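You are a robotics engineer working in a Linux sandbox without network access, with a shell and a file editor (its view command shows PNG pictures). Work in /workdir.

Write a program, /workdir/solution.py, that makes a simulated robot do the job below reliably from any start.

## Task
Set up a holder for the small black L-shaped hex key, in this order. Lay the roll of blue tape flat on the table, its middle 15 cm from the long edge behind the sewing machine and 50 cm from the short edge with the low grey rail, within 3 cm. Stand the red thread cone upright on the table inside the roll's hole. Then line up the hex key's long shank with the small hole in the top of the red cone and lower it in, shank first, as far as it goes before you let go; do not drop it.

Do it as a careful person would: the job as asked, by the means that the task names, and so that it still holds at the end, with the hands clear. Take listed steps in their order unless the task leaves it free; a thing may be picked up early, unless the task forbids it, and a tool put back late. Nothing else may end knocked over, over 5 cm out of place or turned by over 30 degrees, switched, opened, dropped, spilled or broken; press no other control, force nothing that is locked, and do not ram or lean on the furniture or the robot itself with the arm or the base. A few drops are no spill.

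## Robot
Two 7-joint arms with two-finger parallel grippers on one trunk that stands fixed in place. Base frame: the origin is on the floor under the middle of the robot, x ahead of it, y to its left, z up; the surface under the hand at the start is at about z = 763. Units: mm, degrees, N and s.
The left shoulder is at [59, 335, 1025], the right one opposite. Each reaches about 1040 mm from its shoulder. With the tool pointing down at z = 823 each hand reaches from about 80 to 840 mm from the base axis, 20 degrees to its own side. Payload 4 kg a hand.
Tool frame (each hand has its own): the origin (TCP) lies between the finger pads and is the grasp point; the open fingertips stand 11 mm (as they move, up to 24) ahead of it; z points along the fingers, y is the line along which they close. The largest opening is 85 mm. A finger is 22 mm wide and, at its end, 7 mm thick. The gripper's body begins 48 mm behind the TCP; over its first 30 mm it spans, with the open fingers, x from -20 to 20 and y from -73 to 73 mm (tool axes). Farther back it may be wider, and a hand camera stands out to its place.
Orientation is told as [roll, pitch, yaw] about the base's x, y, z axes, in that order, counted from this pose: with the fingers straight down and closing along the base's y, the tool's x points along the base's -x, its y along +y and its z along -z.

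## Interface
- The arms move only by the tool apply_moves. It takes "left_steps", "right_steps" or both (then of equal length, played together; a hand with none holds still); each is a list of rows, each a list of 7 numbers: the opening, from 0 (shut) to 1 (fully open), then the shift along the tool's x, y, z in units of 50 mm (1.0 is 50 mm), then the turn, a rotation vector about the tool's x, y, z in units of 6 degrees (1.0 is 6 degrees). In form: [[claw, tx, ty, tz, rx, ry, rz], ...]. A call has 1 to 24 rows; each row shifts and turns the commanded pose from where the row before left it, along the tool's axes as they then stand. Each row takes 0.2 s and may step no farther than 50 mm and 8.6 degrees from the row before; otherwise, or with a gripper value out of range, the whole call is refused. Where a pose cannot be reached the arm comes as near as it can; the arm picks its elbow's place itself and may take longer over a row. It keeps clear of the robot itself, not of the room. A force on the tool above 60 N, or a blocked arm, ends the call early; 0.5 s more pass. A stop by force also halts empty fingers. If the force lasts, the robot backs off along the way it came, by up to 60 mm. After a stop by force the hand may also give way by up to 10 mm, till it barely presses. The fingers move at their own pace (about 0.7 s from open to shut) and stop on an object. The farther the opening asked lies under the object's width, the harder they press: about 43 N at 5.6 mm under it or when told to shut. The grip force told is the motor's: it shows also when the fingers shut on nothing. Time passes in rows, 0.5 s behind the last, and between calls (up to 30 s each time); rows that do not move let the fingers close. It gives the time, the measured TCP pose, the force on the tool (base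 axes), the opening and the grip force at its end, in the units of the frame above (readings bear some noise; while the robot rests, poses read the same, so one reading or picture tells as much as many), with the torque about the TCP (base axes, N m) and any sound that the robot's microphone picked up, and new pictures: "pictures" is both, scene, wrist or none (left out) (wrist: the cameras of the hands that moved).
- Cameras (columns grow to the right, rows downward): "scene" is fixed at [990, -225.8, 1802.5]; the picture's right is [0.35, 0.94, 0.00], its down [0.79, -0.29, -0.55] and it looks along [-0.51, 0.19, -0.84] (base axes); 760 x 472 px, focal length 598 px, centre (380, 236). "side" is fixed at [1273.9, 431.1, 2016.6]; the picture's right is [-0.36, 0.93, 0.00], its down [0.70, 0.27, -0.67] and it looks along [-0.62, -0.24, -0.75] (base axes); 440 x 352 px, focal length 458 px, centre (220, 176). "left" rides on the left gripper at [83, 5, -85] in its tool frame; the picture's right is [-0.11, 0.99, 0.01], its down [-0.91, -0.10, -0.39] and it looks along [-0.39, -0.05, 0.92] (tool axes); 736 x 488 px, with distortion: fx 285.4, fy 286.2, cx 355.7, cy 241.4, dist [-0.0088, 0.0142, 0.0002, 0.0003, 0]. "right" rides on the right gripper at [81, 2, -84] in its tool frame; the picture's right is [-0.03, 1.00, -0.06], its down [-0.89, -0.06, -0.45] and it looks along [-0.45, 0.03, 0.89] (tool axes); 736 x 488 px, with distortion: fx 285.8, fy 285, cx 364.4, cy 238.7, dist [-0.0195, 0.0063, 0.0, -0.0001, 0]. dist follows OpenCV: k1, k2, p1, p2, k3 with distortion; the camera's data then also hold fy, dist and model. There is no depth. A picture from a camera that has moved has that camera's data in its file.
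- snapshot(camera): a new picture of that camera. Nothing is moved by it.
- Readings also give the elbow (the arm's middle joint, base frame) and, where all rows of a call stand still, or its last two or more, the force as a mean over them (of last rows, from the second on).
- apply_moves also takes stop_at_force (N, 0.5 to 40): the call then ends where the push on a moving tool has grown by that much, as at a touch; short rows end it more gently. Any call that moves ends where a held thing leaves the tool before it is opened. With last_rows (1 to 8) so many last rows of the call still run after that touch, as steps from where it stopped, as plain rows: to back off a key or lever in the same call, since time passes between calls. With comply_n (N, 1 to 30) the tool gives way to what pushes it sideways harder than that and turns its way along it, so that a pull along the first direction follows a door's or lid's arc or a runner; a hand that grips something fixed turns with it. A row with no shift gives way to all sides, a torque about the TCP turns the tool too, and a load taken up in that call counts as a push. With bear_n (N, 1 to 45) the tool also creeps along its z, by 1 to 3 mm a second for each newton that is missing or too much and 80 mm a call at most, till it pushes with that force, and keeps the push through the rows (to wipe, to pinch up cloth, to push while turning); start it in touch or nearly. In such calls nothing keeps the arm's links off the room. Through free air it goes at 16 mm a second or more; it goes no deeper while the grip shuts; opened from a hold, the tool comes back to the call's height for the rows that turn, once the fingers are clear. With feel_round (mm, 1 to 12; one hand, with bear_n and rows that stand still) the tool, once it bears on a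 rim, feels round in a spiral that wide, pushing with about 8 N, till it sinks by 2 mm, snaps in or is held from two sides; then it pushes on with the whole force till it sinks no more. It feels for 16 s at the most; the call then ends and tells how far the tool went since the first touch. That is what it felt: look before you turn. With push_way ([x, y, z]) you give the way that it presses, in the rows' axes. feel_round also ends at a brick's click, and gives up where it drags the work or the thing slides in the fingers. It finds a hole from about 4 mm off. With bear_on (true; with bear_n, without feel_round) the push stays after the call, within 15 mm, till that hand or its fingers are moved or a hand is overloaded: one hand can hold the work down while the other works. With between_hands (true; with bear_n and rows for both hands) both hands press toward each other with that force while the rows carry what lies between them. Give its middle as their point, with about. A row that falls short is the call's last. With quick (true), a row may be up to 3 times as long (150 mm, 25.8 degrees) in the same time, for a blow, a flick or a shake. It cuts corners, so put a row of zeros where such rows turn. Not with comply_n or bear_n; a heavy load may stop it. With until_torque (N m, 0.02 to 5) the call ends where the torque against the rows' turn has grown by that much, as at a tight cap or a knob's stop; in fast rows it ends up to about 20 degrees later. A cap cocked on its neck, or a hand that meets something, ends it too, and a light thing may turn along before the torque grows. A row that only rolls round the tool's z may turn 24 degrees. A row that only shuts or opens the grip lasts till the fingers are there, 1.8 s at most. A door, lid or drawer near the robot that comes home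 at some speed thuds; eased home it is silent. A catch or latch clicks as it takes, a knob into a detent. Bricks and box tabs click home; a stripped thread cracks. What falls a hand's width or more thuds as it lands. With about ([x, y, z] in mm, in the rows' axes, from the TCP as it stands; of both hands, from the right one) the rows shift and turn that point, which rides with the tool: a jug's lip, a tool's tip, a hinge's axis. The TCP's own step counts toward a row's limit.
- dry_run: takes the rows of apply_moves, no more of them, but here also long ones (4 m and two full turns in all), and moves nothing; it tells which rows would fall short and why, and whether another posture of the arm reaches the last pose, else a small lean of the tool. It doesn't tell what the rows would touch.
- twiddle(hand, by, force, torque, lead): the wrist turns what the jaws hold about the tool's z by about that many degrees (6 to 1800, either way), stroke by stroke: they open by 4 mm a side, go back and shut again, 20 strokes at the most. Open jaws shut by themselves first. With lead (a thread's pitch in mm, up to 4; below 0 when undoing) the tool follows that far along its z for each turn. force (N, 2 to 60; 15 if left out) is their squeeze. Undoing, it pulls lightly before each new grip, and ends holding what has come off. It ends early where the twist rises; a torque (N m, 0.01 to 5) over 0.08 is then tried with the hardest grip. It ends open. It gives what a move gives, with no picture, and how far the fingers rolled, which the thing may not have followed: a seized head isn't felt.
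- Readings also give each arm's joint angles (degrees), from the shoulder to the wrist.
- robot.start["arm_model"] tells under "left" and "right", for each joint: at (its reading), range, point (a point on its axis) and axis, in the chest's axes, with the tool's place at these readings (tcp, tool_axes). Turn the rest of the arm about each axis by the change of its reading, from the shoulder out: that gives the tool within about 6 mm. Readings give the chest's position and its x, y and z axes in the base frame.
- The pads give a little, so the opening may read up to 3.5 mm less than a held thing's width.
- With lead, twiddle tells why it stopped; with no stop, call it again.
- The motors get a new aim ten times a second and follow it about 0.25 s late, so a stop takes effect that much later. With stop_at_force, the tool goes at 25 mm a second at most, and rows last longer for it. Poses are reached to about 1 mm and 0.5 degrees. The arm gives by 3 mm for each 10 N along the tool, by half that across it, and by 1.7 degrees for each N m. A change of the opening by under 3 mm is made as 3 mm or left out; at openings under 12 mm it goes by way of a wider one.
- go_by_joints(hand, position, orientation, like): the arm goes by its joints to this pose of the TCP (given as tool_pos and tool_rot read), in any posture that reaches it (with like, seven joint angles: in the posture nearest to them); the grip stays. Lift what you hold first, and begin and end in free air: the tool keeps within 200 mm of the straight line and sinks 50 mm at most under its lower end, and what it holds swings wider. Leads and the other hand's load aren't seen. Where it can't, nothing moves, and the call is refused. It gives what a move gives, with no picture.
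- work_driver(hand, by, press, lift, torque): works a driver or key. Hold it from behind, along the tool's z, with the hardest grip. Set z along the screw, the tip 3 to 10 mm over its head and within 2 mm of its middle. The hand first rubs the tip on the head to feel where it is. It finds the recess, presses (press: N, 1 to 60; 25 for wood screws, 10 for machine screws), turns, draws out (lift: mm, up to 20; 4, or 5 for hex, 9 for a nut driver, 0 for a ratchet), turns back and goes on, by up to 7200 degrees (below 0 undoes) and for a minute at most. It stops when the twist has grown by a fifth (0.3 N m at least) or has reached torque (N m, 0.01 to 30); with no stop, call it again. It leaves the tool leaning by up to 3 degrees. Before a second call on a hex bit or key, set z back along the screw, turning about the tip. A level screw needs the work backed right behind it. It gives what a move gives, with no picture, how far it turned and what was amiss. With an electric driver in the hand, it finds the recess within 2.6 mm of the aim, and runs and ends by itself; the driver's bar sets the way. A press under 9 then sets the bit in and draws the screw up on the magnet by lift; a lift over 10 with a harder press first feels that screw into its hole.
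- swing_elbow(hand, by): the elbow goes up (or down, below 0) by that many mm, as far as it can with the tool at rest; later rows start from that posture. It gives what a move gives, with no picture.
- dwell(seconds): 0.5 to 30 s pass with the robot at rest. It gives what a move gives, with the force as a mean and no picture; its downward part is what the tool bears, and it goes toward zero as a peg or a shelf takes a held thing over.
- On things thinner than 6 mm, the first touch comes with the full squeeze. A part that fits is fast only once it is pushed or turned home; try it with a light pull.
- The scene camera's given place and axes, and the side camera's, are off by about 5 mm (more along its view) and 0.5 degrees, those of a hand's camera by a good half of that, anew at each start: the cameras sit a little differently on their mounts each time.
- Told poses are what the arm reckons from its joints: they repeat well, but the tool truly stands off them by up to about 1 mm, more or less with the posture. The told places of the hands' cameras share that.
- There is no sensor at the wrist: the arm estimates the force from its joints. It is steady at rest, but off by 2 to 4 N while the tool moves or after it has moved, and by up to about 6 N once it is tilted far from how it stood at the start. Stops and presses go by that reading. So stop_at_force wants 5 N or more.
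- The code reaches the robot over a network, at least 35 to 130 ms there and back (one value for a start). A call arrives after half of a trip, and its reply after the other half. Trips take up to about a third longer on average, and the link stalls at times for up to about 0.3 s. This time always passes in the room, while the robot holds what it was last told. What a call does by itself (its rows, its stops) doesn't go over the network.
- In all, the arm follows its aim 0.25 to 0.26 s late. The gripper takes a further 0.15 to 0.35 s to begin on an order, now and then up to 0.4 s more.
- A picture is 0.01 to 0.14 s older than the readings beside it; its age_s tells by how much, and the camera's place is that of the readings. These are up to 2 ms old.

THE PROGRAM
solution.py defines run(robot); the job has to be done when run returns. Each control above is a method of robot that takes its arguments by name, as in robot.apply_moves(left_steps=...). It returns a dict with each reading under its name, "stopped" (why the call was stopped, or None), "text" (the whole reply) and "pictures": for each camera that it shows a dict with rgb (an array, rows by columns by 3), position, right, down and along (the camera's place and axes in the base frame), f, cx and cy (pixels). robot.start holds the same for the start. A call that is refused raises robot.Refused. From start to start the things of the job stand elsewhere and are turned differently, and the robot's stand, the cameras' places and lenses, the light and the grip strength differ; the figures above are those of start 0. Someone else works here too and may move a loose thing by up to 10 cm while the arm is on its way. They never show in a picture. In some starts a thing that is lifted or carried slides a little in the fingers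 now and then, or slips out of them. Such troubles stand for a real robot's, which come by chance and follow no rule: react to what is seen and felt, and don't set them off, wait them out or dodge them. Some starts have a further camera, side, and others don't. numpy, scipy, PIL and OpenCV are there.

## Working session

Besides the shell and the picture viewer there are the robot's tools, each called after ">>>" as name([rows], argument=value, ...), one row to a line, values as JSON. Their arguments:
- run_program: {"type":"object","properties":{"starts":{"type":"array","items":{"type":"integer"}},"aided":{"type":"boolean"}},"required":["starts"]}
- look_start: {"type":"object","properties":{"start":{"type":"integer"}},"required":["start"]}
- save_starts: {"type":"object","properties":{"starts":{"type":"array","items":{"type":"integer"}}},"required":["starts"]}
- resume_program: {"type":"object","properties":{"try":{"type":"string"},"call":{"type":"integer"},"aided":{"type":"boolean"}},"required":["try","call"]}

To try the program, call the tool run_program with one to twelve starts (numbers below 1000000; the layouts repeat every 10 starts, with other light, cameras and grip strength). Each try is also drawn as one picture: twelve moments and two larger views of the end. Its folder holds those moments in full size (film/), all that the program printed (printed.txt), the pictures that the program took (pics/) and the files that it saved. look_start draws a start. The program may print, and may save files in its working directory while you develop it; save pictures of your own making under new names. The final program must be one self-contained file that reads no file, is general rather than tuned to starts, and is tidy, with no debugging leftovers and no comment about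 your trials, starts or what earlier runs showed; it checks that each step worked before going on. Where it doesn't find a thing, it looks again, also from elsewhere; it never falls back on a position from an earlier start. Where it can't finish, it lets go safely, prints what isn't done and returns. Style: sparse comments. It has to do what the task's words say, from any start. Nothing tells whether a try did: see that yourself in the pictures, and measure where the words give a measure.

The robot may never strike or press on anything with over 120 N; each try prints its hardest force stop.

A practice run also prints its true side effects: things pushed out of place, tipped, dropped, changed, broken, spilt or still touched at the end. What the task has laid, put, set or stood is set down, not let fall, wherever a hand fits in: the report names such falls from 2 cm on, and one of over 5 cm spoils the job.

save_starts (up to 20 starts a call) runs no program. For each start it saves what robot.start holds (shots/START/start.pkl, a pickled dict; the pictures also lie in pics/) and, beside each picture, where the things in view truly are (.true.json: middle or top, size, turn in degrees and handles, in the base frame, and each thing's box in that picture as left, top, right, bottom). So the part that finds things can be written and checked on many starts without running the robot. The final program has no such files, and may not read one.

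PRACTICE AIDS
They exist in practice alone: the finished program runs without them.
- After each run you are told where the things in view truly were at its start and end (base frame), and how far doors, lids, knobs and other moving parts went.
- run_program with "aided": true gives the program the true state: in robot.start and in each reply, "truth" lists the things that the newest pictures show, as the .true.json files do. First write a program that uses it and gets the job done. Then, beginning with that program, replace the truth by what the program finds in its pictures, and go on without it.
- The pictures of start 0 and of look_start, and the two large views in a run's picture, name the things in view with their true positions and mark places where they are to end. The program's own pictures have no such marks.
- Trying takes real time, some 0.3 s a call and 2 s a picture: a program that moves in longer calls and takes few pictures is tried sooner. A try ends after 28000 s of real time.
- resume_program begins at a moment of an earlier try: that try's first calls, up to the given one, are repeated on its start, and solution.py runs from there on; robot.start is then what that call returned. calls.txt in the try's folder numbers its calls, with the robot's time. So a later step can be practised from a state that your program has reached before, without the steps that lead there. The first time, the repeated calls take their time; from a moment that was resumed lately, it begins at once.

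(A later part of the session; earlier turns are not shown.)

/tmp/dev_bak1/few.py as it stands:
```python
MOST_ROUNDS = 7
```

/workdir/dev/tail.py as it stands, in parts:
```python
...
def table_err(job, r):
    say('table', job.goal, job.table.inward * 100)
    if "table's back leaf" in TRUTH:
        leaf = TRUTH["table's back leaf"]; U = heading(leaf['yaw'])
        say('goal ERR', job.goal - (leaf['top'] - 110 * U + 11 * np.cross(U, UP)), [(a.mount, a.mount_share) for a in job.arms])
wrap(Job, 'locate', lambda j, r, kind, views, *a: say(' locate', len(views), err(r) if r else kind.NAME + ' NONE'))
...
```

```bash
cd /workdir && cat dev/p6_job.py
```

```text
# ---------------------------------------------------------------- the job

@dataclass
class Errand:
    grasps: object  # thing -> costs and poses of the hand
    endings: object  # thing, grasp -> lists of poses for the last part of its way
    opening: float
    lift: float  # 0 for a stroke over the table


def twirls_for(turn):
    return np.digitize(abs(turn), [STEERING, 95])


def edge_cases(key, along, margin):
    """The places, 20 mm apart, around one along the back edge, each with the side that the key lies on."""
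    first, last = np.floor((along - margin) / 20), np.ceil((along + margin) / 20)
    return [(20 * step, key.size[1] > 0) for step in range(int(first), int(last) + 1)]


class Job:
    def __init__(self, robot):
        readings = dict(robot.start)
        self.robot = robot
        self.arms = [Arm(robot, side, readings) for side in ("right", "left")]
        self.table = None
        self.things = {}
        self.clutter = np.zeros((0, 3))
        self.rests = {}
        self.setbacks = 0
        self.mishaps = []  # poses of a hand in which something went wrong
        self.edge_sightings = [0.0]
        self.takeable = {}
        self.course = np.zeros((4, 3))
        self.early_tries = 2
        self.key_taken = False
        self.undone = list(STEPS)

    @property
    def goal(self):
        return self.table.point(GOAL_FROM_RAIL_EDGE, GOAL_FROM_BACK_EDGE)

    def other(self, arm):
        return self.arms[arm is self.arms[0]]

    def space(self, arm, without=None, other_joints=None):
        other = self.other(arm)
        obstacles = [self.clutter] + [thing.points for kind, thing in self.things.items() if kind is not without]
        return Space(self.table, np.concatenate(obstacles), arm.chain, other.chain,
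                     other.joints if other_joints is None else other_joints)

    # ---- getting about

    def aloft(self, pose):
        return backed(pose, max(self.table.z + TRAVEL_HEIGHT - pose[0][2], 0) / max(-pose[1][2, 2], 0.5))

    def rise(self, arm):
        pose, space = arm.pose, self.space(arm)
        missing = self.table.z + TRAVEL_HEIGHT - pose[0][2]
        if missing < 10:
            return
        homeward = unit(level(arm.chain.shoulder - pose[0]))
        ends = [shifted(pose, missing * (UP + share * homeward)) for share in (0, 0.5, 1)]
        if pose[1][2, 2] < -0.5:
            ends.insert(0, self.aloft(pose))
        arm.move(next((end for end in ends if space.track(arm.joints, line(pose, end), 1.0) is not None), ends[0]))

    def travel(self, arm, pose, joints):
        if abs(arm.joints - joints).max() < 5 and apart(arm.pose, pose) < 5:
            return
        self.rise(arm)
        arm.move_joints(pose, joints)

    def viewpoint(self, arm, target, places, other_joints=None):
        """A pose and posture to look at a target from the first of the places that can be had, or nearer home."""
        space = self.space(arm, other_joints=other_joints)
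        for pull, place in product(range(0, 500, 40), places):
            pose = arm.looking(place + pull * unit(level(arm.chain.shoulder - place)), target)
            if space.hand_gaps([pose], FULL_OPENING)[0] > AMPLE_GAP - 1:
                for joints in arm.chain.postures(pose, SWINGS[:3]):
                    if space.track(joints, [pose], 12.0) is not None:
                        return pose, joints
        return None

    def look_at(self, arm, target, places):
        viewpoint = self.viewpoint(arm, target, places)
        if not viewpoint:
            return []
        self.travel(arm, *viewpoint)
        return [arm.look()]

    def park(self, arm):
        """Takes the hand to where it overlooks its half of the table: a slightly new place after each setback."""
        if arm not in self.rests:
            along, aim = (120, 260) if arm.side == "right" else (820, 720)
            place = self.table.point(along, 160, 450) + 60 * min(self.setbacks, 1) * heading(137.0 * self.setbacks)
            rest = self.viewpoint(arm, self.table.point(aim, 130), [place])
            self.rests[arm] = rest or (arm.pose, arm.joints)
        self.travel(arm, *self.rests[arm])
        if arm.opening < FULL_OPENING:
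            arm.grip(FULL_OPENING)

    # ---- looking

    def find_table(self):
        fixed = [View(picture, weight=0.05) for name, picture in self.robot.start["pictures"].items()
                 if name in ("scene", "side")]
        views = [arm.first_view for arm in self.arms] + fixed
        for tilt in (25, 20, -60, 0):
            self.table = locate_table(views, locate_roll(views, ROUGH_TABLE_Z, 20))
            if self.table:
                break
            for arm in self.arms:
                arm.follow(line(arm.pose, (arm.pose[0] + 20 * UP, spin([0, tilt, 0]) @ arm.pose[1])))
                views.append(arm.look())
        else:
            raise Setback("the table's edges or the roll are not in sight")
        self.survey()
        heights = [height for height in map(self.touch_table, self.arms) if height is not None]
        self.table.corner[2] = np.mean(heights or [self.table.z])
        self.table = locate_table(self.survey(), self.things.get(Roll)) or self.table
        self.things.clear()

    def touch_table(self, arm):
        """The table's height, from a light touch on a free spot. On the way, the pads show against the bare top."""
        space, spots = self.space(arm), self.table.point(*np.mgrid[150:900:30, 100:220:40]).reshape(-1, 3)
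        for spot in sorted(spots, key=lambda spot: norm(spot - arm.chain.shoulder) + 0.3 * norm(spot - self.goal)):
            pose = backed((spot, downward(unit(level(spot - arm.chain.shoulder)), 0)), tip_reach(Key.OPENING))
            way = line(self.aloft(pose), pose)
            for joints in arm.chain.postures(self.aloft(pose)):
                if space.hand_gaps(way, FULL_OPENING).min() > AMPLE_GAP - 1 and space.track(joints, way) is not None:
                    self.travel(arm, self.aloft(pose), joints)
                    arm.move(backed(pose, 25))
                    arm.look()
                    arm.grip(Key.OPENING)
                    touched = arm.feel(backed(pose, -20), 2.5)
                    height = arm.pose[0][2] - tip_reach(Key.OPENING)
                    self.park(arm)
                    return height if touched else None
        return None

    def locate(self, kind, views, near=None):
        if kind is Roll:
            thing = locate_roll(views, self.table.z, 0.5, self.table)
        elif kind is Cone:
            thing = locate_cone(views, self.table, self.things.get(Roll))
        else:
            thing = locate_key(views, self.table, near)
        self.things.pop(kind, None)
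        if thing:
            self.things[kind] = thing
        return thing

    def survey(self):
        for arm in sorted(self.arms, key=lambda arm: -arm.pose[0][2]):
            self.park(arm)
        views, seen = [arm.look() for arm in self.arms], self.things.get(Key)
        *_, key = [self.locate(kind, views) for kind in (Roll, Cone, Key)]
        if key and seen and norm(key.points - seen.points).max() < 7:
            self.things[Key] = seen  # a look from close by tells more
        self.clutter = locate_clutter(views, self.table, self.things.values())
        return views

    def find(self, kind):
        """The thing as last seen, or as found by a closer look at each part of the table."""
        for along, inward in product((400, 620, 180, 840), (130, 330)):
            if kind in self.things:
                break
            arm, target = self.arms[along > 500], self.table.point(along, inward)
            self.park(self.other(arm))
            views = self.look_at(arm, target, [self.table.point(along, min(inward + 60, 300), 360)])
            if views:
                self.locate(kind, views)
        if kind not in self.things:
            raise Setback(f"the {kind.NAME} is nowhere to be seen")
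        return self.things[kind]

    # ---- taking and putting

    def mishaps_near(self, pose):
        return sum(apart(pose, (level(position) + UP * pose[0][2], frame)) < 20 for position, frame in self.mishaps)

    def plan(self, thing, errand, slack=SLACK, least_gap=LEAST_GAP):
        """An arm, a grasp and the posture over it from which the errand can be run."""
        options = []
        for arm in self.arms:
            space = self.space(arm, type(thing), self.rests[self.other(arm)][1])
            for cost, grasp in errand.grasps(thing):
                if arm.chain.postures(grasp, SWINGS[:5]):
                    gap = space.hand_gaps([backed(grasp, back) for back in (0, 30, 60, 100)], errand.opening).min()
                    outward = level(grasp[0] - arm.chain.shoulder)
                    cost += 0.1 * angle(level(grasp[1][:, 0]), outward) + 0.05 * norm(outward) + 2 * crowding(gap)
                    cost += 2 * crowding(3 * arm.chain.elbow_room(backed(grasp, arm.chain.hand)[0]))
                    cost += 60 * self.mishaps_near(grasp)
                    if gap > least_gap:
                        options.append((cost, arm, space, grasp))
        for _, arm, space, grasp in sorted(options, key=lambda option: option[0])[:150]:
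            entry, lifted, load = self.aloft(grasp), shifted(grasp, UP * errand.lift), thing.carried(grasp, NOWHERE)
            postures = [(joints, space.track(joints, route([entry, grasp, lifted]), slack))
                        for joints in arm.chain.postures(entry, SWINGS)]
            postures = [pair for pair in postures if pair[1] is not None]
            ways = space.ways if errand.lift else space.sweeps
            for way, ending in islice(ways(lifted, load, errand.endings(thing, grasp)), 8 if postures else 0):
                for joints, at_lift in postures:
                    if space.track(at_lift, way + route(ending), slack) is not None:
                        return arm, grasp, joints
        return None

    def close_in(self, arm, kind, errand, grasp):
        """Brings the open fingers round the thing; False if it turns out to lie elsewhere."""
        arm.opening, expected = errand.opening, self.things[kind]
        arm.move(backed(grasp, 120))
        thing = self.look_again(arm, kind)
        planned, grasp = grasp, nearest(errand.grasps(thing), grasp)
        if apart(grasp, planned) > 15 or norm(thing.points - expected.points).max() > 25:
            return False
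        arm.move(backed(grasp, 50))
        there = self.still_there(arm, kind)
        planned, grasp = grasp, nearest(errand.grasps(self.things[kind]), grasp)
        if apart(grasp, planned) > 15 or not there:
            return False
        arm.move(backed(grasp, 48))
        if errand.lift:
            short = arm.feel(grasp, 5)
        else:
            arm.move(backed(grasp, 15))
            short = arm.feel(backed(grasp, -8), 1.5, 13) - 8
        if abs(short) > 5:
            raise Setback(f"the fingers did not get round the {kind.NAME}")
        return self.still_there(arm, kind, 0 if errand.lift else short)

    def still_there(self, arm, kind, higher=0.0):
        """Measures the thing anew where it was last seen."""
        view, seen = arm.look(), self.things[kind]
        seen = replace(seen, origin=seen.origin + UP * higher)
        thing, shares = seen.refined([view], (3, 3, 0.01), (0.01, 0.01, 2), 0.7, reaches=(6, 4, 2))
        if shares[0] < 0.35:
            return False
        self.things[kind] = thing
        if kind is Key:
            self.edge_in(view, thing.origin)
        return apart(thing.pose_like(seen, arm.pose), arm.pose) < 6

    def look_again(self, arm, kind):
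        view = arm.look()
        thing = self.locate(kind, [view], arm.pose[0])
        if not thing:
            raise Setback(f"the {kind.NAME} is no longer where it was")
        if kind is Key:
            self.edge_in(view, thing.origin)
        return thing

    def edge_in(self, view, near):
        edge = locate_edge(view, self.table, near)
        if edge is not None:
            self.edge_sightings.append(edge)
            self.table.edge = np.median(self.edge_sightings[-3:])

    def reach_for(self, kind, errands_for):
        """Brings a hand's open fingers round a thing, for the first of the errands that is feasible."""
        for _ in range(6):
            for errand in errands_for(self.things[kind]):
                plan = self.plan(self.things[kind], errand) or self.plan(self.things[kind], errand, **TIGHT)
                if plan:
                    break
            else:
                raise Setback(f"there is no way to take the {kind.NAME} where it is")
            arm, grasp, joints = plan
            self.park(self.other(arm))
            self.travel(arm, self.aloft(grasp), joints)
            if self.close_in(arm, kind, errand, grasp):
                return arm, errand
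        raise Setback(f"the {kind.NAME} does not stay in place")

    def pick_up(self, arm, kind):
        arm.grip(0.0)
        arm.hold(self.things.pop(kind))
        arm.move(shifted(arm.pose, UP * kind.LIFT), step=8)
        self.check_hold(arm, [arm.look()])

    def fetch(self, kind, *endings):
        """Picks a thing up for the first of the endings that is feasible, and returns the arm and these."""
        errands = [Errand(kind.grasps, each, kind.OPENING, kind.LIFT) for each in endings]
        arm, errand = self.reach_for(kind, lambda thing: errands)
        self.pick_up(arm, kind)
        return arm, errand.endings

    def check_hold(self, arm, views):
        """Measures how the thing sits in the fingers now."""
        name = arm.load.NAME
        if not arm.loaded:
            raise Setback(f"the {name} is not in the fingers")
        held, shares = arm.held.in_hand(views, arm.pose)
        if max(shares) < 0.35:
            raise Setback(f"the {name} does not sit in the fingers as it should")
        arm.hold(held)

    def choose_way(self, arm, thing, endings):
        space, load = self.space(arm, type(thing)), thing.carried(arm.pose, NOWHERE)
        for slack in (SLACK, TIGHT["slack"], 1.0):
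            for way, ending in islice(space.ways(arm.pose, load, endings(thing, arm.pose)), 30):
                if space.track(arm.joints, way + route(ending), slack) is not None:
                    return way, ending
        raise Setback(f"there is no way to move the {thing.NAME}")

    def carry(self, arm, endings):
        """Carries what is held to the beginning of an ending, and returns that ending."""
        way, ending = self.choose_way(arm, arm.held, endings)
        arm.move(*way, step=20)
        return ending

    def set_down(self, arm, spot_in):
        """Lowers what is held onto the table, at the spot that spot_in finds in the hand's view."""
        lift = arm.load.LIFT
        for _ in range(2):
            for _ in range(4):
                view = arm.look()
                self.check_hold(arm, [view])
                above = arm.held.set_at(spot_in(view) + UP * lift).pose_like(arm.held, arm.pose)
< truncated lines 320-404 >
... self.carry(arm, endings)
        self.set_down(arm, lambda view: spots[best])

    def roll_in(self, view):
        roll, shares = self.things[Roll].refined([view], (5, 5, 0.01), size=0.5, reaches=(8, 5, 3, 2))
        if shares[0] < 0.35:
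            raise Setback("the roll is no longer where it was")
        self.things[Roll] = roll
        return roll.origin

    def stand_cone(self):
        if not self.things[Cone].upright:
            return self.move_aside(Cone)
        into_roll = partial(self.onto, [self.things[Roll].origin])
        arm, endings = self.fetch(Cone, into_roll, self.aside)
        if endings is not into_roll:
            return self.put_aside(arm)
        self.carry(arm, endings)
        self.set_down(arm, self.roll_in)

    def edge_grasps(self, key):
        """Grasps of the key's short arm, if enough of it juts over the back edge."""
        outward, askew = -key.arm @ self.table.inward, abs(key.shank @ self.table.inward)
        footing = self.table.local(key.origin)[1] - self.table.edge
        clear = (footing + 3.5 + 17 * askew) / max(outward, 0.01)
        return key.arm_grasps(max(clear, 20)) if outward > 0.9 and clear < 25 else []

    def edge_spot(self, along):
        return self.table.point(along, self.table.edge + Key.FOOTING)

    def take_key(self):
        return Errand(self.edge_grasps, self.into_cone, Key.OPENING, Key.LIFT)

    def with_holder(self):
        """The job as it will stand once the roll and the cone are in their place."""
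        job = copy(self)
        if len(self.undone) > 1:
            job.things = {Roll: self.things[Roll].set_at(self.goal), Cone: Cone(self.goal, np.eye(3), [Cone.HEIGHT])}
        return job

    def can_take(self, key, along, margin=0.0):
        """Whether the key could be taken into the cone if it lay at that place along the back edge."""
        for case in edge_cases(key, along, margin):
            if case not in self.takeable:
                job = self.with_holder()
                there = key.after(self.edge_spot(case[0]), turn_between(key.arm, -self.table.inward))
                self.takeable[case] = bool(job.plan(there, job.take_key()))
            if not self.takeable[case]:
                return False
        return True

    def stroke(self, spot, turn):
        """A push or a turn of the key. Far from the edge, a pushing hand may lean away from what stands behind it."""
        along, inland = (0, 0) if spot is None else self.table.local(spot)[:2]
        manners = list(product((1, -1), (0, 10, 20) if inland > 65 else (0,)))

        def grasps(key):
            return [(0.6 * lean ** 2, key.stroke_pose(spot, turn, side, lean)) for side, lean in manners]

        def endings(key, pose):
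            manner = manners[np.argmin([apart(pose, grasp) for _, grasp in grasps(key)])]
            touch = key.stroke_pose(spot, turn, *manner, 0.0)
            target = spot if spot is None or inland > Key.TURNING_ROOM else self.edge_spot(along)
            return [[touch, key.after(target, turn).pose_like(key, touch)]]

        return Errand(grasps, endings, Key.SPAN, 0.0)

    def course_turns(self, key, courses):
        """How far the key has to be turned for each leg to go broadside; toward the edge, short arm first."""
        facing, turns = bearing(key.arm), []
        for leg, spot in zip(np.diff(courses, axis=1).swapaxes(0, 1), courses.swapaxes(0, 1)[1:]):
            half = np.where(self.table.local(spot)[:, 1] > Key.TURNING_ROOM, 90, 180)
            turns.append(((bearing(leg) - facing + half) % (2 * half) - half) * (norm(leg) > 1))
            facing = facing + turns[-1]
        return np.transpose(turns)

    def course_costs(self, key, courses):
        """Rough costs of pushing the key along each list of spots: for the strokes, their length and tight places."""
        legs = np.diff(courses, axis=1)
        passed = courses[:, :-1, None] + legs[:, :, None] * np.linspace(0, 1, 11)[:, None]
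        others = np.concatenate([self.clutter] + [t.points for t in self.things.values() if not isinstance(t, Key)])
        room = cKDTree(others[::3, :2]).query(passed[..., :2], distance_upper_bound=100)[0] - Key.REACH
        reach = np.max([arm.chain.elbow_room(passed + UP * (arm.chain.hand + 20)) for arm in self.arms], 0)
        tight = 0.3 * crowding(np.minimum(room, 3 * reach)) ** 2
        inland = self.table.local(courses[:, :-1])[..., 1] - Key.TURNING_ROOM
        twirl = 70 + tight[..., 0] + 2 * crowding(inland) + 1e5 * (inland < 0)
        push = 70 + 0.3 * norm(legs) + tight[..., 1:].max(-1)
        return (twirls_for(self.course_turns(key, courses)) * twirl + (norm(legs) > 1) * push).sum(1)

    def strokes_along(self, key, course):
        """Each stroke that takes the key from spot to spot: the number of its leg, the key before it, spot and turn."""
        for leg, turn in enumerate(self.course_turns(key, course[None])[0]):
            if norm(course[leg + 1] - course[leg]) > 1:
                twirls = [(None, turn / twirls_for(turn)) for _ in range(twirls_for(turn))]
                for stroke in [*twirls, (course[leg + 1], 0 if twirls else turn)]:
                    yield leg, key, *stroke
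                    key = key.after(*stroke)

    def courses(self, key):
        """Lists of four spots, from where the key lies to a place at the back edge where it can be taken."""
        here, (start, inland, _) = self.table.under(key.foot), self.table.local(key.foot)
        places = (along for along in sorted(range(120, 900, 20), key=lambda along: abs(along - start))
                  if self.can_take(key, along, 10))
        ends = [[self.table.point(along, inward), self.edge_spot(along)]
                for along, inward in product(islice(places, 6), (50, 70, 90))]
        if inland < 105 and self.can_take(key, start):
            ends.append([here, self.edge_spot(start)])
        bends = np.concatenate([here + np.outer(np.arange(-190, 200, 20), key.arm),
                                self.table.point(*np.mgrid[80:900:40, 60:400:40]).reshape(-1, 3)])
        bends = [here, *bends[self.table.on_strip(bends, 45)]]
        return np.array([[here, bend, *end] for bend, end in product(bends, ends)]).reshape(-1, 4, 3)

    def next_stroke(self, key):
        """The first stroke of the best course whose strokes are all feasible, as a list; empty if there is none."""
        courses = self.courses(key)
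        turns, lengths = self.course_turns(key, courses), norm(np.diff(courses, axis=1))
        costs = self.course_costs(key, courses)
        for _ in range(40):
            if costs.min(initial=np.inf) > 1e5:
                break
            best = costs.argmin()
            strokes = list(self.strokes_along(key, courses[best]))
            begun = norm(courses[best, 1:, None] - self.course).min(1).max() < 12
            for leg, lying, spot, turn in strokes:
                if not self.plan(lying, self.stroke(spot, turn), **(TIGHT if begun or lying is key else {})):
                    alike = (norm(courses[:, :-1] - courses[best, leg]) < 15) & (abs(turns - turns[best, leg]) < 6)
                    alike &= lengths > (1 if spot is None else 0.85 * lengths[best, leg])
                    costs[alike.any(1)] = np.inf
                    break
            else:
                self.course = courses[best]
                return [self.stroke(spot, turn) for _, _, spot, turn in strokes[:1]]
        return []

    def key_errands(self, key):
        """Taking the key, or else a stroke toward a place where it can be taken."""
        yield self.take_key()
        if self.edge_grasps(key):
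            self.takeable.update(dict.fromkeys(edge_cases(key, self.table.local(key.foot)[0], 0), False))
        yield from self.next_stroke(key)

    def sweep_key(self, arm, errand):
        (touch, end), = errand.endings(self.things[Key], arm.pose)
        poses = route([arm.pose, arm.pose, touch, end], 8, 6)
        arm.follow(poses[:-2] + line(poses[-3], end, 3, 3), bear_n=SWEEP_FORCE)
        arm.grip(Key.SPAN + 6)
        arm.follow(route([arm.pose, backed(arm.pose, 8), backed(arm.pose, 125)]))
        self.look_again(arm, Key)

    def key_is_ready(self):
        key = self.things[Key]
        return self.edge_grasps(key) and self.can_take(key, self.table.local(key.foot)[0])

    def ready_key(self):
        """The key is too thin to be pinched off the table; it is pushed to the edge before the holder hems it in."""
        for _ in range(MOST_STROKES):
            if self.key_is_ready():
                return
            self.sweep_key(*self.reach_for(Key, self.next_stroke))

    def key_pose(self, key, pose, way, depth):
        """The hand's pose with the key's tip that deep in the cone and its short arm pointing that way."""
        corner = self.things[Cone].top + UP * (key.size[0] - depth) + way * np.clip(depth / 25, 0, 2.5)
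        return key.hung_at(corner, way).pose_like(key, pose)

    def into_cone(self, key, pose):
        """Endings that turn the key shank down beside the cone, bring it over the hole and lower it."""
        cone, flat = self.things[Cone], key.set_at(key.foot)
        beside = self.table.along * np.sign((key.origin - cone.origin) @ self.table.along)
        for turn in sorted(range(-180, 180, 12), key=lambda t: angle(spin(UP * t) @ flat.shank, beside) + 0.1 * abs(t)):
            place = self.table.local(cone.origin + 200 * spin(UP * turn) @ flat.shank)
            low = key.set_at(self.table.point(*np.maximum(place[:2], 100), key.LIFT), turn)
            over, inside = (self.key_pose(key, pose, low.arm, depth) for depth in (-25, key.size[0] - 30))
            start = low.pose_like(key, pose)
            yield [start, (level(start[0]) + UP * over[0][2], over[1]), over, inside]

    def cone_in(self, view, least_share):
        cone, shares = self.things[Cone].refined([view], (8, 8, 0.01), 0.3, 0.3, reaches=(12, 8, 5, 3, 2))
        if shares[0] < least_share:
            raise Setback("the cone is no longer where it was")
        return cone

    def bring_watcher(self, arm, poses):
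        """Brings the other hand's camera to where it sees the hole, clear of the arm at the end of the poses."""
        watcher, top = self.other(arm), self.things[Cone].top
        sight = unit(level(top - in_poses(arm.eye, poses)[-1]))
        places = [top + 200 * spin(UP * turn) @ sight + 240 * UP for turn in (45, -45, 20, -20, 70, -70)]
        joints = (arm.chain.track(arm.joints, poses, 0.0) or [arm.joints])[-1]
        viewpoint = self.viewpoint(watcher, top + 20 * UP, places, joints)
        if not viewpoint:
            return None
        self.travel(watcher, *viewpoint)
        self.things[Cone] = self.cone_in(watcher.look(), 0.4)
        return watcher

    def watch_key(self, arm, watcher):
        """Measures the hole and the held key. The arms reckon a little differently; the cone ties their views."""
        views = [arm.look(weight=0.1)]
        with suppress(Setback):
            self.things[Cone] = self.cone_in(views[0], 0.15)
        if watcher:
            views.append(watcher.look(weight=0.3))
            views[1].place += self.things[Cone].top - self.cone_in(views[1], 0.3).top
        self.check_hold(arm, views)
        return arm.held

    def lower_key(self, arm, watcher):
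        """Lines the shank up with the hole and lowers it; True once the short arm rests on the rim."""
        length = arm.load.size[0]
        for depth in (-12, 25, length - 15):
            for _ in range(4):
                key = self.watch_key(arm, watcher)
                way, now = unit(level(key.arm)), (self.things[Cone].top - key.tip)[2]
                lined_up = self.key_pose(key, arm.pose, way, now)
                if apart(arm.pose, lined_up) < 3:
                    break
                if arm.feel(lined_up, 4):
                    return False
            if arm.feel(self.key_pose(key, arm.pose, way, depth), 5 if now > 0 else 3):
                return False
        return 0 < arm.feel(self.key_pose(arm.held, arm.pose, way, length + 5), 1.2, 10) < 13

    def fetch_key(self):
        self.takeable.clear()
        for _ in range(MOST_STROKES):
            arm, errand = self.reach_for(Key, self.key_errands)
            if errand.lift:
                self.key_taken = True
                self.pick_up(arm, Key)
                return arm
            self.sweep_key(arm, errand)
        raise Setback("the key does not come to lie at the table's edge")

    def insert_key(self):
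        arm = self.fetch_key()
        _, upended, over, _ = self.carry(arm, self.into_cone)
        watcher = self.bring_watcher(arm, route([arm.pose, upended, over]))
        arm.move(upended, over, step=15)
        try:
            for _ in range(3):
                if self.lower_key(arm, watcher):
                    return self.release_key(arm)
                arm.move((level(arm.pose[0]) + UP * over[0][2], arm.pose[1]), step=8)
            raise Setback("the key does not go all the way into the cone")
        except Setback:
            arm.follow(line(arm.pose, (level(arm.pose[0]) + UP * over[0][2], arm.pose[1]), 8))
            raise

    def release_key(self, arm):
        way = arm.held.arm
        arm.let_go(14.0)
        free = shifted(arm.pose, 2.5 * UP)
        arm.move(free, shifted(backed(free, 12), 6 * way), shifted(backed(free, 50), 15 * way), step=5)

    def key_is_seated(self):
        cone, views = self.things[Cone], []
        for arm, side in zip(self.arms, (-1, 1)):
            views += self.look_at(arm, cone.top, [cone.top + side * 90 * self.table.along + 240 * UP])
            self.park(arm)
        return bool(views) and all(key_on_rim(view, cone) for view in views)

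    def next_step(self):
        """Looks at the table and does the first step that is not done."""
        if not self.table:
            self.find_table()
        self.survey()
        self.undone = list(STEPS)
        roll = self.find(Roll)
        if norm(level(roll.origin - self.goal)) > 23:
            cone = self.things.get(Cone)
            return self.move_aside(Cone) if cone and roll.surrounds(cone) else self.lay_roll()
        self.undone.pop(0)
        cone = self.find(Cone)
        if not (cone.upright and roll.surrounds(cone)):
            return self.stand_cone()
        self.undone.pop(0)
        if not (self.key_taken and self.key_is_seated()):
            self.find(Key)
            return self.insert_key()
        self.undone.pop(0)


def run(robot):
    job = Job(robot)
    for _ in range(MOST_ROUNDS):
        try:
            job.next_step()
        except Setback as setback:
            print(f"Setback: {setback}")
            job.recover()
        if not job.undone:
            print("The holder is set up, with the key in it.")
            return
    for arm in job.arms if job.table else []:
        with suppress(Setback):
            job.park(arm)
    print("Not done: " + "; ".join(job.undone))
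```

```bash
cd /workdir && sed -n 312,410p dev/p6_job.py
```

```text
    def set_down(self, arm, spot_in):
        """Lowers what is held onto the table, at the spot that spot_in finds in the hand's view."""
        lift = arm.load.LIFT
        for _ in range(2):
            for _ in range(4):
                view = arm.look()
                self.check_hold(arm, [view])
                above = arm.held.set_at(spot_in(view) + UP * lift).pose_like(arm.held, arm.pose)
                settled = apart(arm.pose, above) < 4
                arm.move(above, step=10)
                if settled:
                    break
            arm.move(above)
            if 0 < arm.feel(shifted(above, -UP * (lift + 10)), 2.5, 18) < 21:
                return self.leave(arm)
            arm.move(above, step=10)
        raise Setback(f"the {arm.load.NAME} does not come down on the table")

    def leave(self, arm):
        arm.let_go(arm.load.OPENING)
        arm.move(backed(arm.pose, 45), step=12)

    def onto(self, spots, thing, pose):
        for spot, turn in product(spots, (0, 25, -25, 50, -50, 80, -80, 115, -115, 150, -150, 180)):
            down = thing.set_at(spot, turn).pose_like(thing, pose)
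            down = shifted(down, UP * max(spot[2] - backed(down, -tip_reach(thing.WIDTH))[0][2], 0))
            if not self.mishaps_near(down):
                yield [shifted(down, UP * thing.LIFT), down]

    def free_spots(self, near, without):
        """A few spots of the table with room around them, near a point and the goal but out of the holder's way."""
        spots = self.table.point(*np.mgrid[110:900:20, 110:380:20]).reshape(-1, 3)
        others = [self.clutter, self.goal + 60 * spokes(UP, 12), *([position] for position, _ in self.mishaps)]
        others += [thing.points for kind, thing in self.things.items() if kind is not without]
        room = cKDTree(np.concatenate(others)[:, :2]).query(spots[:, :2])[0]
        costs = norm(spots - self.table.under(near)) + 0.7 * norm(spots - self.goal) + 10 * np.maximum(120 - room, 0)
        for _ in range(3):
            spot = spots[costs.argmin()]
            costs[norm(spots - spot) < 100] = np.inf
            yield spot

    def aside(self, thing, pose):
        return self.onto(self.free_spots(pose[0], type(thing)), thing, pose)

    def put_aside(self, arm):
        ending = self.carry(arm, self.aside)
        spot = self.table.under(arm.load.carried(NOWHERE, ending[-1]).foot)
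        self.set_down(arm, lambda view: spot)

    def move_aside(self, kind):
        self.put_aside(self.fetch(kind, self.aside)[0])

    def recover(self):
        """Notes where a hand came to grief, and puts down whatever is still held."""
        self.setbacks += 1
        self.rests.clear()
        self.takeable.clear()
        for arm in self.arms if self.table else []:
            for _ in range(3):
                if arm.pose[0][2] < self.table.z + TRAVEL_HEIGHT + 30:
                    self.mishaps.append(arm.pose)
                with suppress(Setback):
                    if arm.loaded:
                        self.park(self.other(arm))
                        views = [each.look() for each in self.arms]
                        for kind, thing in list(self.things.items()):
                            self.things[kind] = self.locate(kind, views) or thing
                        self.put_aside(arm)
                    break
            with suppress(Setback):
                if arm.loaded:
                    arm.feel(shifted(arm.pose, UP * (self.table.z - arm.pose[0][2])), 3)
            with suppress(Setback):
                if arm.load:
                    self.leave(arm)

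    # ---- the three steps

    def lay_roll(self):
        radius = self.things[Roll].radius
        spots = self.goal + np.concatenate([offset * spokes(UP, 16) for offset in (0, 5, 10, 15)])
        others = {kind: thing.points for kind, thing in self.things.items() if kind is not Roll}
        gaps = {kind: cKDTree(points[:, :2]).query(spots[:, :2])[0] - radius
                for kind, points in {**others, None: self.clutter}.items()}
        best = (norm(spots - self.goal) + 2 * np.maximum(16 - np.min(list(gaps.values()), 0), 0)).argmin()
        if Key in gaps and not self.key_is_ready() and (self.early_tries > 0 or gaps[Key][best] < LEAST_GAP):
            self.early_tries -= 1
            return self.ready_key()
        if Cone in gaps and gaps[Cone][best] < LEAST_GAP + 3:
            return self.move_aside(Cone)
        endings = partial(self.onto, [spots[best]])
        arm, _ = self.fetch(Roll, endings)
        self.carry(arm, endings)
        self.set_down(arm, lambda view: spots[best])

    def roll_in(self, view):
        roll, shares = self.things[Roll].refined([view], (5, 5, 0.01), size=0.5, reaches=(8, 5, 3, 2))
        if shares[0] < 0.35:
            raise Setback("the roll is no longer where it was")
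```

```bash
cd /workdir && cat dev/p1_base.py dev/p2_view.py
```

```text
"""Sets up the hex key's holder: tape roll to its place, red cone into the roll, key into the cone.

Units are mm, degrees and N, in the base frame. A pose is a pair (position, axes as columns).
"""
from contextlib import suppress
from copy import copy
from dataclasses import dataclass, replace
from functools import cached_property, partial
from itertools import islice, product

import cv2
import numpy as np
from scipy.ndimage import binary_dilation, gaussian_filter1d, map_coordinates
from scipy.spatial import cKDTree
from scipy.spatial.transform import Rotation

STEPS = ("laying the roll in its place", "standing the cone in the roll", "lowering the key into the cone")
GOAL_FROM_RAIL_EDGE = 500.0
GOAL_FROM_BACK_EDGE = 150.0
MOST_ROUNDS, MOST_STROKES = 18, 12

ROUGH_TABLE_Z = 760.0
STRIP = (1220.0, 480.0)  # the part of the table behind the sewing machine
# Kept out of, as (from along, from inward, up to height): the work beside the machine, the machine, its thread stand.
FIXTURES = ((0.0, 480.0, 160.0), (470.0, 480.0, 350.0), (1000.0, 250.0, 900.0))
TRAVEL_HEIGHT = 230.0
LEAST_GAP, AMPLE_GAP = 6.0, 30.0
SLACK = 8.0  # to the joints' limits
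TIGHT = {"slack": 4.0, "least_gap": 0.0}  # the margins where there is no other way
SWINGS = (0, 20, -20, 40, -40, 60, -60)  # of the elbow, from straight up

FULL_OPENING, FINGER_WIDTH = 85.0, 22.0
TOUCH_FORCE, SWEEP_FORCE = 6.0, 9.0
STEERING = 10.0  # how far the key may be turned in the course of a push
UP = np.array([0.0, 0.0, 1.0])
TOOL_DOWN = np.diag([-1.0, 1.0, -1.0])
NOWHERE = (np.zeros(3), np.eye(3))


class Setback(Exception):
    """A step did not work; the scene has to be looked at again."""


# ---------------------------------------------------------------- geometry

def norm(v):
    return np.linalg.norm(v, axis=-1)


def unit(v):
    v = np.asarray(v, float)
    return v / np.maximum(norm(v), 1e-9)[..., None]


def level(v):
    return np.asarray(v, float) * [1, 1, 0]


def heading(degrees):
    a = np.radians(degrees)
    return np.stack([np.cos(a), np.sin(a), np.zeros_like(a)], -1)


def bearing(v):
    return np.degrees(np.arctan2(v[..., 1], v[..., 0]))


def spin(degrees_vector):
    return Rotation.from_rotvec(degrees_vector, degrees=True).as_matrix()


def angle(a, b):
    return np.degrees(np.arccos(np.clip(unit(a) @ unit(b), -1, 1)))


def turn_between(a, b):
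    return np.degrees(np.arctan2(np.cross(a, b)[2], a @ b))


def swing_onto(a, b):
    return spin(unit(np.cross(a, b)) * angle(a, b))


def axes(z, x):
    z = unit(z)
    x = unit(x - z * (x @ z))
    return np.column_stack([x, np.cross(z, x), z])


def downward(way, lean):
    """Tool axes with the camera on that side, and the fingers leaning that way from straight down."""
    return axes(np.tan(np.radians(lean)) * way - UP, way)


def spokes(axis, count):
    other = heading(0.0) if abs(axis[0]) < 0.8 else heading(90.0)
    return heading(np.arange(count) * 360.0 / count) @ axes(axis, other).T


def tip_reach(opening):
    """How far the fingertips stand ahead of the TCP."""
    return np.interp(opening, [0, 15, 30, 45, 60, 72, 85], [24.2, 24.0, 23.2, 21.4, 18.5, 15.2, 11.0])


# ---------------------------------------------------------------- pictures

class View:
    """A picture with its camera. mount corrects the camera's told place, in its own axes."""

    def __init__(self, picture, mount=(0.0, 0.0, 0.0), weight=1.0):
        self.axes = np.array([picture[k] for k in ("right", "down", "along")], float)
        self.place = np.asarray(picture["position"], float) + np.asarray(mount) @ self.axes
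        self.focal = np.array([picture["f"], picture.get("fy", picture["f"])], float)
        self.centre = np.array([picture["cx"], picture["cy"]], float) - 0.5
        self.dist = np.asarray(picture.get("dist", np.zeros(5)), float)
        self.weight, self.lines = weight, {}
        rgb = cv2.GaussianBlur(np.asarray(picture["rgb"], np.float32), (0, 0), 0.6)
        self.size = np.array(rgb.shape[1::-1])
        some = rgb[::4, ::4].reshape(-1, 3)
        low = some.min(1)
        pale = some[(low >= 0.7 * np.percentile(low, 95)) & (low > 0.55 * some.max(1))]
        self.rgb = rgb / (np.median(pale, 0) if len(pale) else np.float32(180))

    def project(self, points):
        local = (np.asarray(points) - self.place) @ self.axes.T
        depth = np.maximum(local[..., 2], 1.0)
        x, y = local[..., 0] / depth, local[..., 1] / depth
        k1, k2, p1, p2, k3 = self.dist
        r2 = np.minimum(x * x + y * y, 3.2)
        gain = 1 + r2 * (k1 + r2 * (k2 + r2 * k3)) + 2 * np.clip(p1 * y + p2 * x, -0.02, 0.02)
        return np.stack([x * gain + p2 * r2, y * gain + p1 * r2], -1) * self.focal + self.centre

    def on_plane(self, pixel, z):
        ray = np.append((pixel - self.centre) / self.focal, 1.0)
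        for _ in range(5):
            ray[:2] += (pixel - self.project(self.place + 100 * ray @ self.axes)) / self.focal
        ray = ray @ self.axes
        return self.place + ray * (z - self.place[2]) / min(ray[2], -1e-3)

    def covers(self, pixels, margin=2):
        return np.all((pixels >= margin) & (pixels <= self.size - 1 - margin), -1)

    def pixels_per_mm(self, point):
        return self.focal[0] / max((point - self.place) @ self.axes[2], 20.0)

    def seen_at(self, image, points):
        return sample(image, self.project(points), "constant")

    @cached_property
    def bright(self):
        return self.rgb.max(2)

    @cached_property
    def blueness(self):
        r, g, b = np.moveaxis(self.rgb, 2, 0)
        return np.maximum((b - r - np.maximum(g - b, 0)) / (b + r + 0.15), 0)

    @cached_property
    def redness(self):
        r, g, b = np.moveaxis(self.rgb, 2, 0)
        return np.maximum((r - np.maximum(g, b) - np.maximum(g - b, 0)) / (r + g + 0.12), 0.06)

    @cached_property
    def bare(self):
        """1 where the picture looks like the pale table top."""
        low = self.rgb.min(2)
        return ((low > 0.4) & (low > 0.72 * self.bright)).astype(np.float32)

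    def dark_lines(self, width):
        """Contrast of dark lines up to that many pixels wide."""
        width = round(width)
        if width not in self.lines:
            beside = closed(self.bright, width)
            self.lines[width] = cv2.GaussianBlur((beside - self.bright) / (beside + 0.1), (0, 0), max(0.3 * width, 0.4))
        return self.lines[width]


def closed(image, width):
    size = 2 * int(width * 0.6 + 3) + 1
    return cv2.morphologyEx(image, cv2.MORPH_CLOSE, cv2.getStructuringElement(cv2.MORPH_ELLIPSE, (size, size)))


def sample(image, pixels, mode="nearest"):
    return map_coordinates(image, [pixels[..., 1], pixels[..., 0]], order=1, mode=mode)


def peaks(scores):
    """Sub-sample index of the highest value in each row."""
    rows = np.arange(len(scores))
    at = np.clip(scores.argmax(1), 1, scores.shape[1] - 2)
    a, b, c = scores[rows, at - 1], scores[rows, at], scores[rows, at + 1]
    return at + np.clip(0.5 * (c - a) / np.maximum(2 * b - a - c, 1e-9), -1, 1)


def find_edges(view, image, pixels, normals, reach, least):
    """Offsets along the normals to where the image falls off, and which of them count."""
    steps = np.arange(-reach - 2, reach + 2.25, 0.5)
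    values = sample(image, pixels[:, None] + normals[:, None] * steps[:, None])
    drop = values[:, :-8] - values[:, 8:]
    rough = steps[4:-4][(drop * (1 - 0.3 * (steps[4:-4] / reach) ** 2)).argmax(1)]
    near = rough[:, None] + np.arange(-4, 4.25, 0.5)
    across = pixels[:, None] + normals[:, None] * near[..., None]
    colours = np.stack([sample(view.rgb[..., k], across) for k in range(3)], -1)
    change = colours[:, 11] - colours[:, 5]
    slope = (gaussian_filter1d(colours, 1.0, axis=1, order=1) * change[:, None]).sum(-1)
    offsets = rough - 2 + 0.5 * peaks(slope[:, 4:13])
    return offsets, (drop.max(1) > least) & view.covers(pixels, reach)


def find_ridges(view, image, pixels, normals, reach, least):
    steps = np.arange(-reach, reach + 0.25, 0.5)
    values = sample(image, pixels[:, None] + normals[:, None] * steps[:, None])
    offsets = -reach + 0.5 * peaks(values)
    return offsets, (values.max(1) > least) & (abs(offsets) < reach - 0.5) & view.covers(pixels, reach)


@dataclass
class Outline:
    """Model points (by index) to be matched in one view, along normals in its picture."""
    index: np.ndarray
    normals: np.ndarray
    image: np.ndarray
    least: float
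    find: object = find_edges
    weight: float = 1.0


def picture_normals(view, points, along, outward):
    pixels = view.project(points)
    normals = unit(view.project(points + along) - pixels)[:, ::-1] * [1, -1]
    side = ((view.project(points + outward) - pixels) * normals).sum(1)
    return normals * np.where(side < 0, -1, 1)[:, None]


def fit(points_of, outlines_of, views, spread, reaches):
    """Fits a model's parameters (0 at first, with that spread) to its outlines in the views.

    Returns them and, for each view, the share of the outline that lies where the model has it.
    """
    spread = np.asarray(spread, float)
    x = np.zeros(len(spread))
    for reach_mm in reaches:
        points = points_of(x)
        nudged = np.array([points_of(x + 0.01 * step) for step in np.diag(spread)])
        slopes, gaps, weights, owners = [], [], [], []
        for k, view in enumerate(views):
            pixels = view.project(points)
            motion = (view.project(nudged) - pixels) * 100
            reach = float(np.clip(np.ceil(reach_mm * view.pixels_per_mm(points.mean(0))), 3, 40))
            for o in outlines_of(x, view):
                gap, found = o.find(view, o.image, pixels[o.index], o.normals, reach, o.least)
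                slopes.append((motion[:, o.index] * o.normals).sum(-1).T)
                gaps.append(gap)
                weights.append(found * o.weight * view.weight)
                owners.append(np.full((len(gap), 2), (k, reach)))
        slopes, gaps, weights, owners = map(np.concatenate, (slopes, gaps, weights, owners))
        left = gaps
        for share in (0.6, 0.4, 0.25, 0.15, 0.15):
            w = weights / (1 + (left / np.maximum(share * owners[:, 1], 0.8)) ** 2) ** 2
            step = np.linalg.solve(slopes.T * w @ slopes + np.eye(len(x)), slopes.T @ (w * gaps) - x / spread)
            left = gaps - slopes @ step
        x = x + step * spread
    matched = (weights > 0) & (abs(left) < 2.0)
    return x, [matched[owners[:, 0] == k].mean() for k in range(len(views))]


def calibrate(view, tool):
    """The correction to a hand camera's told place, from where its picture shows the open pads."""
    edges = [((9.7, 44.0, 10.8), (9.7, 49.0, 10.8), (1, 0, 0), 10),
             ((6.5, 41.9, 10.8), (-6.0, 41.9, 10.8), (0, -1, 0), 10),
             ((-11.1, 42.6, 5.0), (-11.1, 42.6, -20.0), (0, -1, 0), 14),
             ((9.7, 50.0, 9.5), (9.7, 50.0, 3.0), (0, 1, 0), 5)]
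    points, along, outward = (np.concatenate(part) for part in zip(*[
        (np.linspace(a, b, n), np.tile(unit(np.subtract(b, a)), (n, 1)), np.tile(out, (n, 1)))
        for a, b, out, n in edges]))
    points, along, outward = (np.concatenate([p, p * [1, -1, 1]]) @ tool[1].T for p in (points, along, outward))
    points = points + tool[0]
    dark = -np.log(view.bright + 0.1)
    normals = picture_normals(view, points, along, outward)
    shifts = np.array(list(product(np.arange(-9, 9.1, 0.75), np.arange(-9, 9.1, 0.75), np.arange(-18, 18.1, 1.5))))
    pixels = view.project(points - (shifts @ view.axes)[:, None])
    drop = sample(dark, pixels - 2 * normals) - sample(dark, pixels + 2 * normals)
    rough = shifts[np.clip(drop, -0.1, 0.6).mean(1).argmax()]
    fine, shares = fit(lambda x: points - (rough + x) @ view.axes,
                       lambda x, _: [Outline(np.arange(len(points)), normals, dark, 0.15)],
                       [view], [3, 3, 3], (1, 1))
    return rough + fine, shares[0]
```

```bash
cd /workdir && cat dev/common.py && cat dev/tail.py && cat dev/few.py && grep -n "goal ERR" runs/0[23]*/dev.txt | sed 's/runs\///; s/\/dev.txt:[0-9]*://' | cut -d']' -f1 | tr '\n' ';' | sed 's/goal ERR//g; s/  */ /g; s/_start/_/g'
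```

```text
import pickle,time,glob,json,sys
sys.path.insert(0,'dev')
from mont import mont
for f in sorted(glob.glob('dev/p[0-9]_*.py')): exec(compile(open(f).read(),f,'exec'))
np.set_printoptions(precision=2,suppress=True,linewidth=160)
def tool(d,h): return np.array(d[h+'_tool_pos']), Rotation.from_euler('xyz', d[h + '_tool_rot'], degrees=True).as_matrix() @ TOOL_DOWN
def start(s): return pickle.load(open(f'shots/{s}/start.pkl','rb'))
def mounts(d): return {h:calibrate(View(d["pictures"][h]),tool(d,h))[0] for h in ('left','right')}
def truth(s):
    T={}
    for f in glob.glob(f'shots/{s}/pics/*.true.json'):
        for o in json.load(open(f))['things']: T[o['name']]=o
    return T
def true_things(T):
    leaf=T["table's back leaf"]; U=heading(leaf['yaw']);V=np.cross(U,UP); goal=leaf['top']-110*U+11*V
    tb=Table(goal-500*U-150*V,V)
    k=T['hex key'];kx=heading(k['yaw']);ky=np.cross(UP,kx);kc=k['centre']+kx*46-ky*16.5
    return tb,{Roll:Roll(tb.under(T['masking tape']['centre']),np.eye(3),np.array([T['masking tape']['size'][0]/2])),
      Cone:Cone(tb.under(T['red thread cone']['centre']),np.eye(3),np.array([118.])),
      Key:Key(tb.under(kc)+1.5*UP,axes(UP,-kx),np.array(Key.LENGTHS)*[1,-1])}
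class Run:
        s.path=path if path.startswith('runs') else glob.glob('runs/'+path)[0]
        s.log=pickle.load(open(s.path+'/log.pkl','rb'))
        import re
        L=[l for l in open(s.path+'/dev.txt') if l.startswith(' touch')]
        if len(L)==2: s.M={l.split()[1]:np.array(re.findall(r'\[([^]]*)\]',l)[0].split(),float) for l in L}
        else: s.M={h:calibrate(View(s.pic(0,h)),tool(s.log[0][2],h))[0] for h in ('left','right')}
        s.snaps=[(i,e[1]['camera']) for i,e in enumerate(s.log) if e[0]=='snapshot']
    def pic(s,i,c=None):
        c=c or s.log[i][1]['camera']
        if i==0: f=f'{s.path}/pics/000_{c}.png'
        else:
            fs=sorted((f for f in glob.glob(s.path+'/pics/*.png') if '/000_' not in f),key=lambda f:int(f.split('/')[-1].split('_')[0]))
            f=fs[[k for k,_ in s.snaps].index(i)]; assert c in f
        return dict(s.log[i][2]['pictures'][c],rgb=cv2.imread(f)[...,::-1].copy())
    def view(s,i): return View(s.pic(i),s.M[s.log[i][1]['camera']])
    def state(s,i):
        while s.log[i][0]=='snapshot' or isinstance(s.log[i][2],str): i-=1
        return s.log[i][2]
    def pose(s,i,h=None): return tool(s.state(i),h or s.log[i][1]['camera'])
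    def truth(s,i):
        T={}
        for e in s.log[:i+1]:
            if not isinstance(e[2],str):
                for x in e[2].get('truth') or []: T[x['name']]=x
        return T
def overlay(pic,view,things,scale=3,box=None):
    px=np.concatenate([view.project(t.points) for t in things])
    lo,hi=box or (np.maximum(px.min(0)-30,0).astype(int),np.minimum(px.max(0)+30,view.size).astype(int))
    im=cv2.resize(np.ascontiguousarray(pic[lo[1]:hi[1],lo[0]:hi[0],::-1]),None,fx=scale,fy=scale,interpolation=cv2.INTER_CUBIC)
    for t,col in zip(things,[(0,255,0),(0,255,255),(255,255,0),(255,0,255)]):
        for o in t.outlines(view):
            for q in view.project(t.points[o.index]): cv2.circle(im,tuple(np.int32((q-lo+0.5)*scale)),1,col,-1)
    return im
def gray(a,lo,hi): return np.repeat(np.uint8(np.clip((a-lo)/(hi-lo),0,1)*255)[...,None],3,2)


# ======== development harness
import pickle, sys, time, traceback
np.set_printoptions(precision=1, suppress=True, linewidth=200)
_out = open('dev.txt', 'w')
def say(*a): print(*a, file=_out, flush=True)
TRUTH = {}
class Spy:
    def __init__(s, robot):
        s.r, s.start, s.Refused, s.log, s.n = robot, robot.start, robot.Refused, [], 0
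        s.note('start', {}, robot.start)
    def note(s, name, kw, o):
        q = dict(o); q['pictures'] = {c: {k: v for k, v in p.items() if k != 'rgb'} for c, p in (o.get('pictures') or {}).items()}
        s.log.append((name, kw, q))
        t = o.get('truth') or []
        if isinstance(t, dict): t = t.get('things') or [x for v in t.values() for x in (v['things'] if isinstance(v, dict) else v)]
        for x in t: TRUTH[x['name']] = x
        if name in ('apply_moves', 'go_by_joints'):
            h = kw.get('hand') or ('left' if 'left_steps' in kw else 'right')
            say('   #%d' % s.n, name[:5], h, 't', o['time'], np.array(o[h + '_tool_pos']), 'F', o[h + '_ft_force'], 'w', o[h + '_grip_width'], o[h + '_grasp_force'], 'q', np.array(o[h + '_joint angles']).round(), ('dq %.0f' % abs(np.subtract(kw['like'], o[h + '_joint angles'])).max()) if 'like' in kw else '', (o['stopped'] or '')[:140])
    def __getattr__(s, name):
        def f(**kw):
            s.n += 1
            try: o = getattr(s.r, name)(**kw)
            except s.Refused as e:
                s.log.append((name, kw, str(e))); say('   #%d REFUSED' % s.n, name, e); raise
            s.note(name, kw, o)
            return o
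        return f
def err(t):
    n = {Roll: 'masking tape', Cone: 'red thread cone', Key: 'hex key'}[type(t)]
    c = t.origin + 46 * t.shank + 16.5 * t.arm if isinstance(t, Key) else (t.origin + t.top) / 2
    txt = '%s at %s size %s tilt %.1f' % (t.NAME, c, t.size, angle(t.shank, -UP) if isinstance(t, Key) else angle(t.axis, UP))
    if n in TRUTH: txt += '  ERR %s true tilt %s size %s' % (c - TRUTH[n]['centre'], TRUTH[n]['tilt'], TRUTH[n]['size'][0])
    return txt
def wrap(cls, name, after):
    f = getattr(cls, name)
    def g(self, *a, **k):
        r = f(self, *a, **k); after(self, r, *a); return r
    setattr(cls, name, g)
def before(cls, name):
    f = getattr(cls, name)
    def g(self, *a, **k):
        say('==', name); return f(self, *a, **k)
    setattr(cls, name, g)
def table_err(job, r):
    say('table', job.goal, job.table.inward * 100)
    if "table's back leaf" in TRUTH:
        leaf = TRUTH["table's back leaf"]; U = heading(leaf['yaw'])
        say('goal ERR', job.goal - (leaf['top'] - 110 * U + 11 * np.cross(U, UP)), [(a.mount, a.mount_share) for a in job.arms])
wrap(Job, 'locate', lambda j, r, kind, views, *a: say(' locate', len(views), err(r) if r else kind.NAME + ' NONE'))
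wrap(Thing, 'in_hand', lambda t, r, v, pose: say(' hold', err(r[0]), 'shares', ['%.2f' % x for x in r[1]], 'moved', (r[0].origin - t.origin) @ pose[1], Rotation.from_matrix(r[0].axes @ t.axes.T).as_rotvec(degrees=True) @ pose[1]))
wrap(Job, 'roll_in', lambda j, r, *a: say(' roll_in', err(j.things[Roll])))
wrap(Job, 'cone_in', lambda j, r, v, least: say(' cone_in', least, err(r)))
wrap(Job, 'close_in', lambda j, r, arm, kind, *a: say(' close_in', r, err(j.things[kind])))
wrap(Job, 'touch_table', lambda j, r, a: say(' touch', a.side, r, a.mount, a.mount_share))
wrap(Job, 'key_is_seated', lambda j, r, *a: say(' seated', r))
wrap(Arm, 'feel', lambda a, r, *x: say(' feel short %.1f' % r))
wrap(Job, 'find_table', table_err)
def edge_err(job, r, view, near):
    txt = ' edge %.1f' % job.table.edge
    if "table's back leaf" in TRUTH:
        leaf = TRUTH["table's back leaf"]; V = np.cross(heading(leaf['yaw']), UP)
        txt += ' ERR %.1f' % ((job.table.point(job.table.local(near)[0], job.table.edge) - leaf['top']) @ V + 139)
    if Key in job.things:
        k = job.things[Key]; txt += ' key U %.0f footing %.1f askew %.1f' % (job.table.local(k.origin)[0], job.table.local(k.origin)[1] - job.table.edge, turn_between(k.arm, -job.table.inward))
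    say(txt)
wrap(Job, 'edge_in', edge_err)
for n in ('survey', 'lay_roll', 'stand_cone', 'insert_key', 'put_aside', 'recover', 'lower_key', 'release_key', 'set_down', 'sweep_key', 'pick_up'): before(Job, n)
_init = Setback.__init__
def _sb(self, m): say('!! SETBACK' if 'cone is no longer' not in m or sys._getframe(1).f_locals.get('least_share', 1) > 0.2 else ' (no hole)', m); Exception.__init__(self, m)
Setback.__init__ = _sb
_run = run
def run(robot):
    spy = Spy(robot); t = time.process_time()
    try: _run(spy)
    finally:
        pickle.dump(spy.log, open('log.pkl', 'wb')); say('cpu', time.process_time() - t)
MOST_ROUNDS = 10
020_11 [-1. 5.7 -0.5;020_16 [-3.8 -1.5 -1. ;020_25 [-3.9 1.3 0.2;020_4 [-1.8 0.3 -0.8;021_11 [-1. 5.4 -0.6;021_16 [-3.8 -1.6 -1.1;021_25 [-4.1 2. 0.4;021_4 [-1.8 0.3 -0.8;026_20 [-3.9 1.2 -0.3;026_21 [1. 4. 0.7;026_22 [-2.3 -0.1 -1.3;026_24 [-0.9 0.1 -0. ;026_26 [-3.6 -6.4 -0.2;026_28 [-2.7 0. -0.2;028_16 [-3.7 -1.6 -1.1;028_21 [1.2 4.1 0.8;028_24 [-0.2 0.1 -0. ;028_28 [-3. -0.1 -0.8;029_103 [-2.1 2.2 1. ;029_105 [-5.3 -0.7 -0.4;029_107 [-2.6 1.5 -0.1;029_109 [-2.2 0.8 0.1;029_111 [-0.2 4.7 -0.3;029_114 [-3.1 2.9 -0.7;030_105 [-5.3 -0.7 -0.5;030_107 [-2.5 1.1 -0.3;030_120 [-3.2 -4.1 -1.5;030_121 [-1.5 2.2 -1.1;030_122 [-3.5 -3.1 -1.7;030_126 [-0. 5.1 1. ;031_121 [-0.4 3.6 -0.6;031_133 [-5. 2. 0.8;031_134 [-4.7 2.2 0.2;031_138 [-3. 1.4 -0.5;032_140 [-1.4 0.1 -0.7;032_141 [-1.2 5.3 1.3;032_142 [-2.7 4.7 -0.7;032_143 [-1.9 1.5 -0.4;032_144 [-1.9 0.6 -0.5;032_145 [-2.9 -1.3 -1.4;032_146 [-3.7 0.5 0.2;032_147 [-3.8 14.7 -0.2;032_148 [-2.4 -0.8 -0.8;032_149 [-2.6 0.4 0.2;
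```

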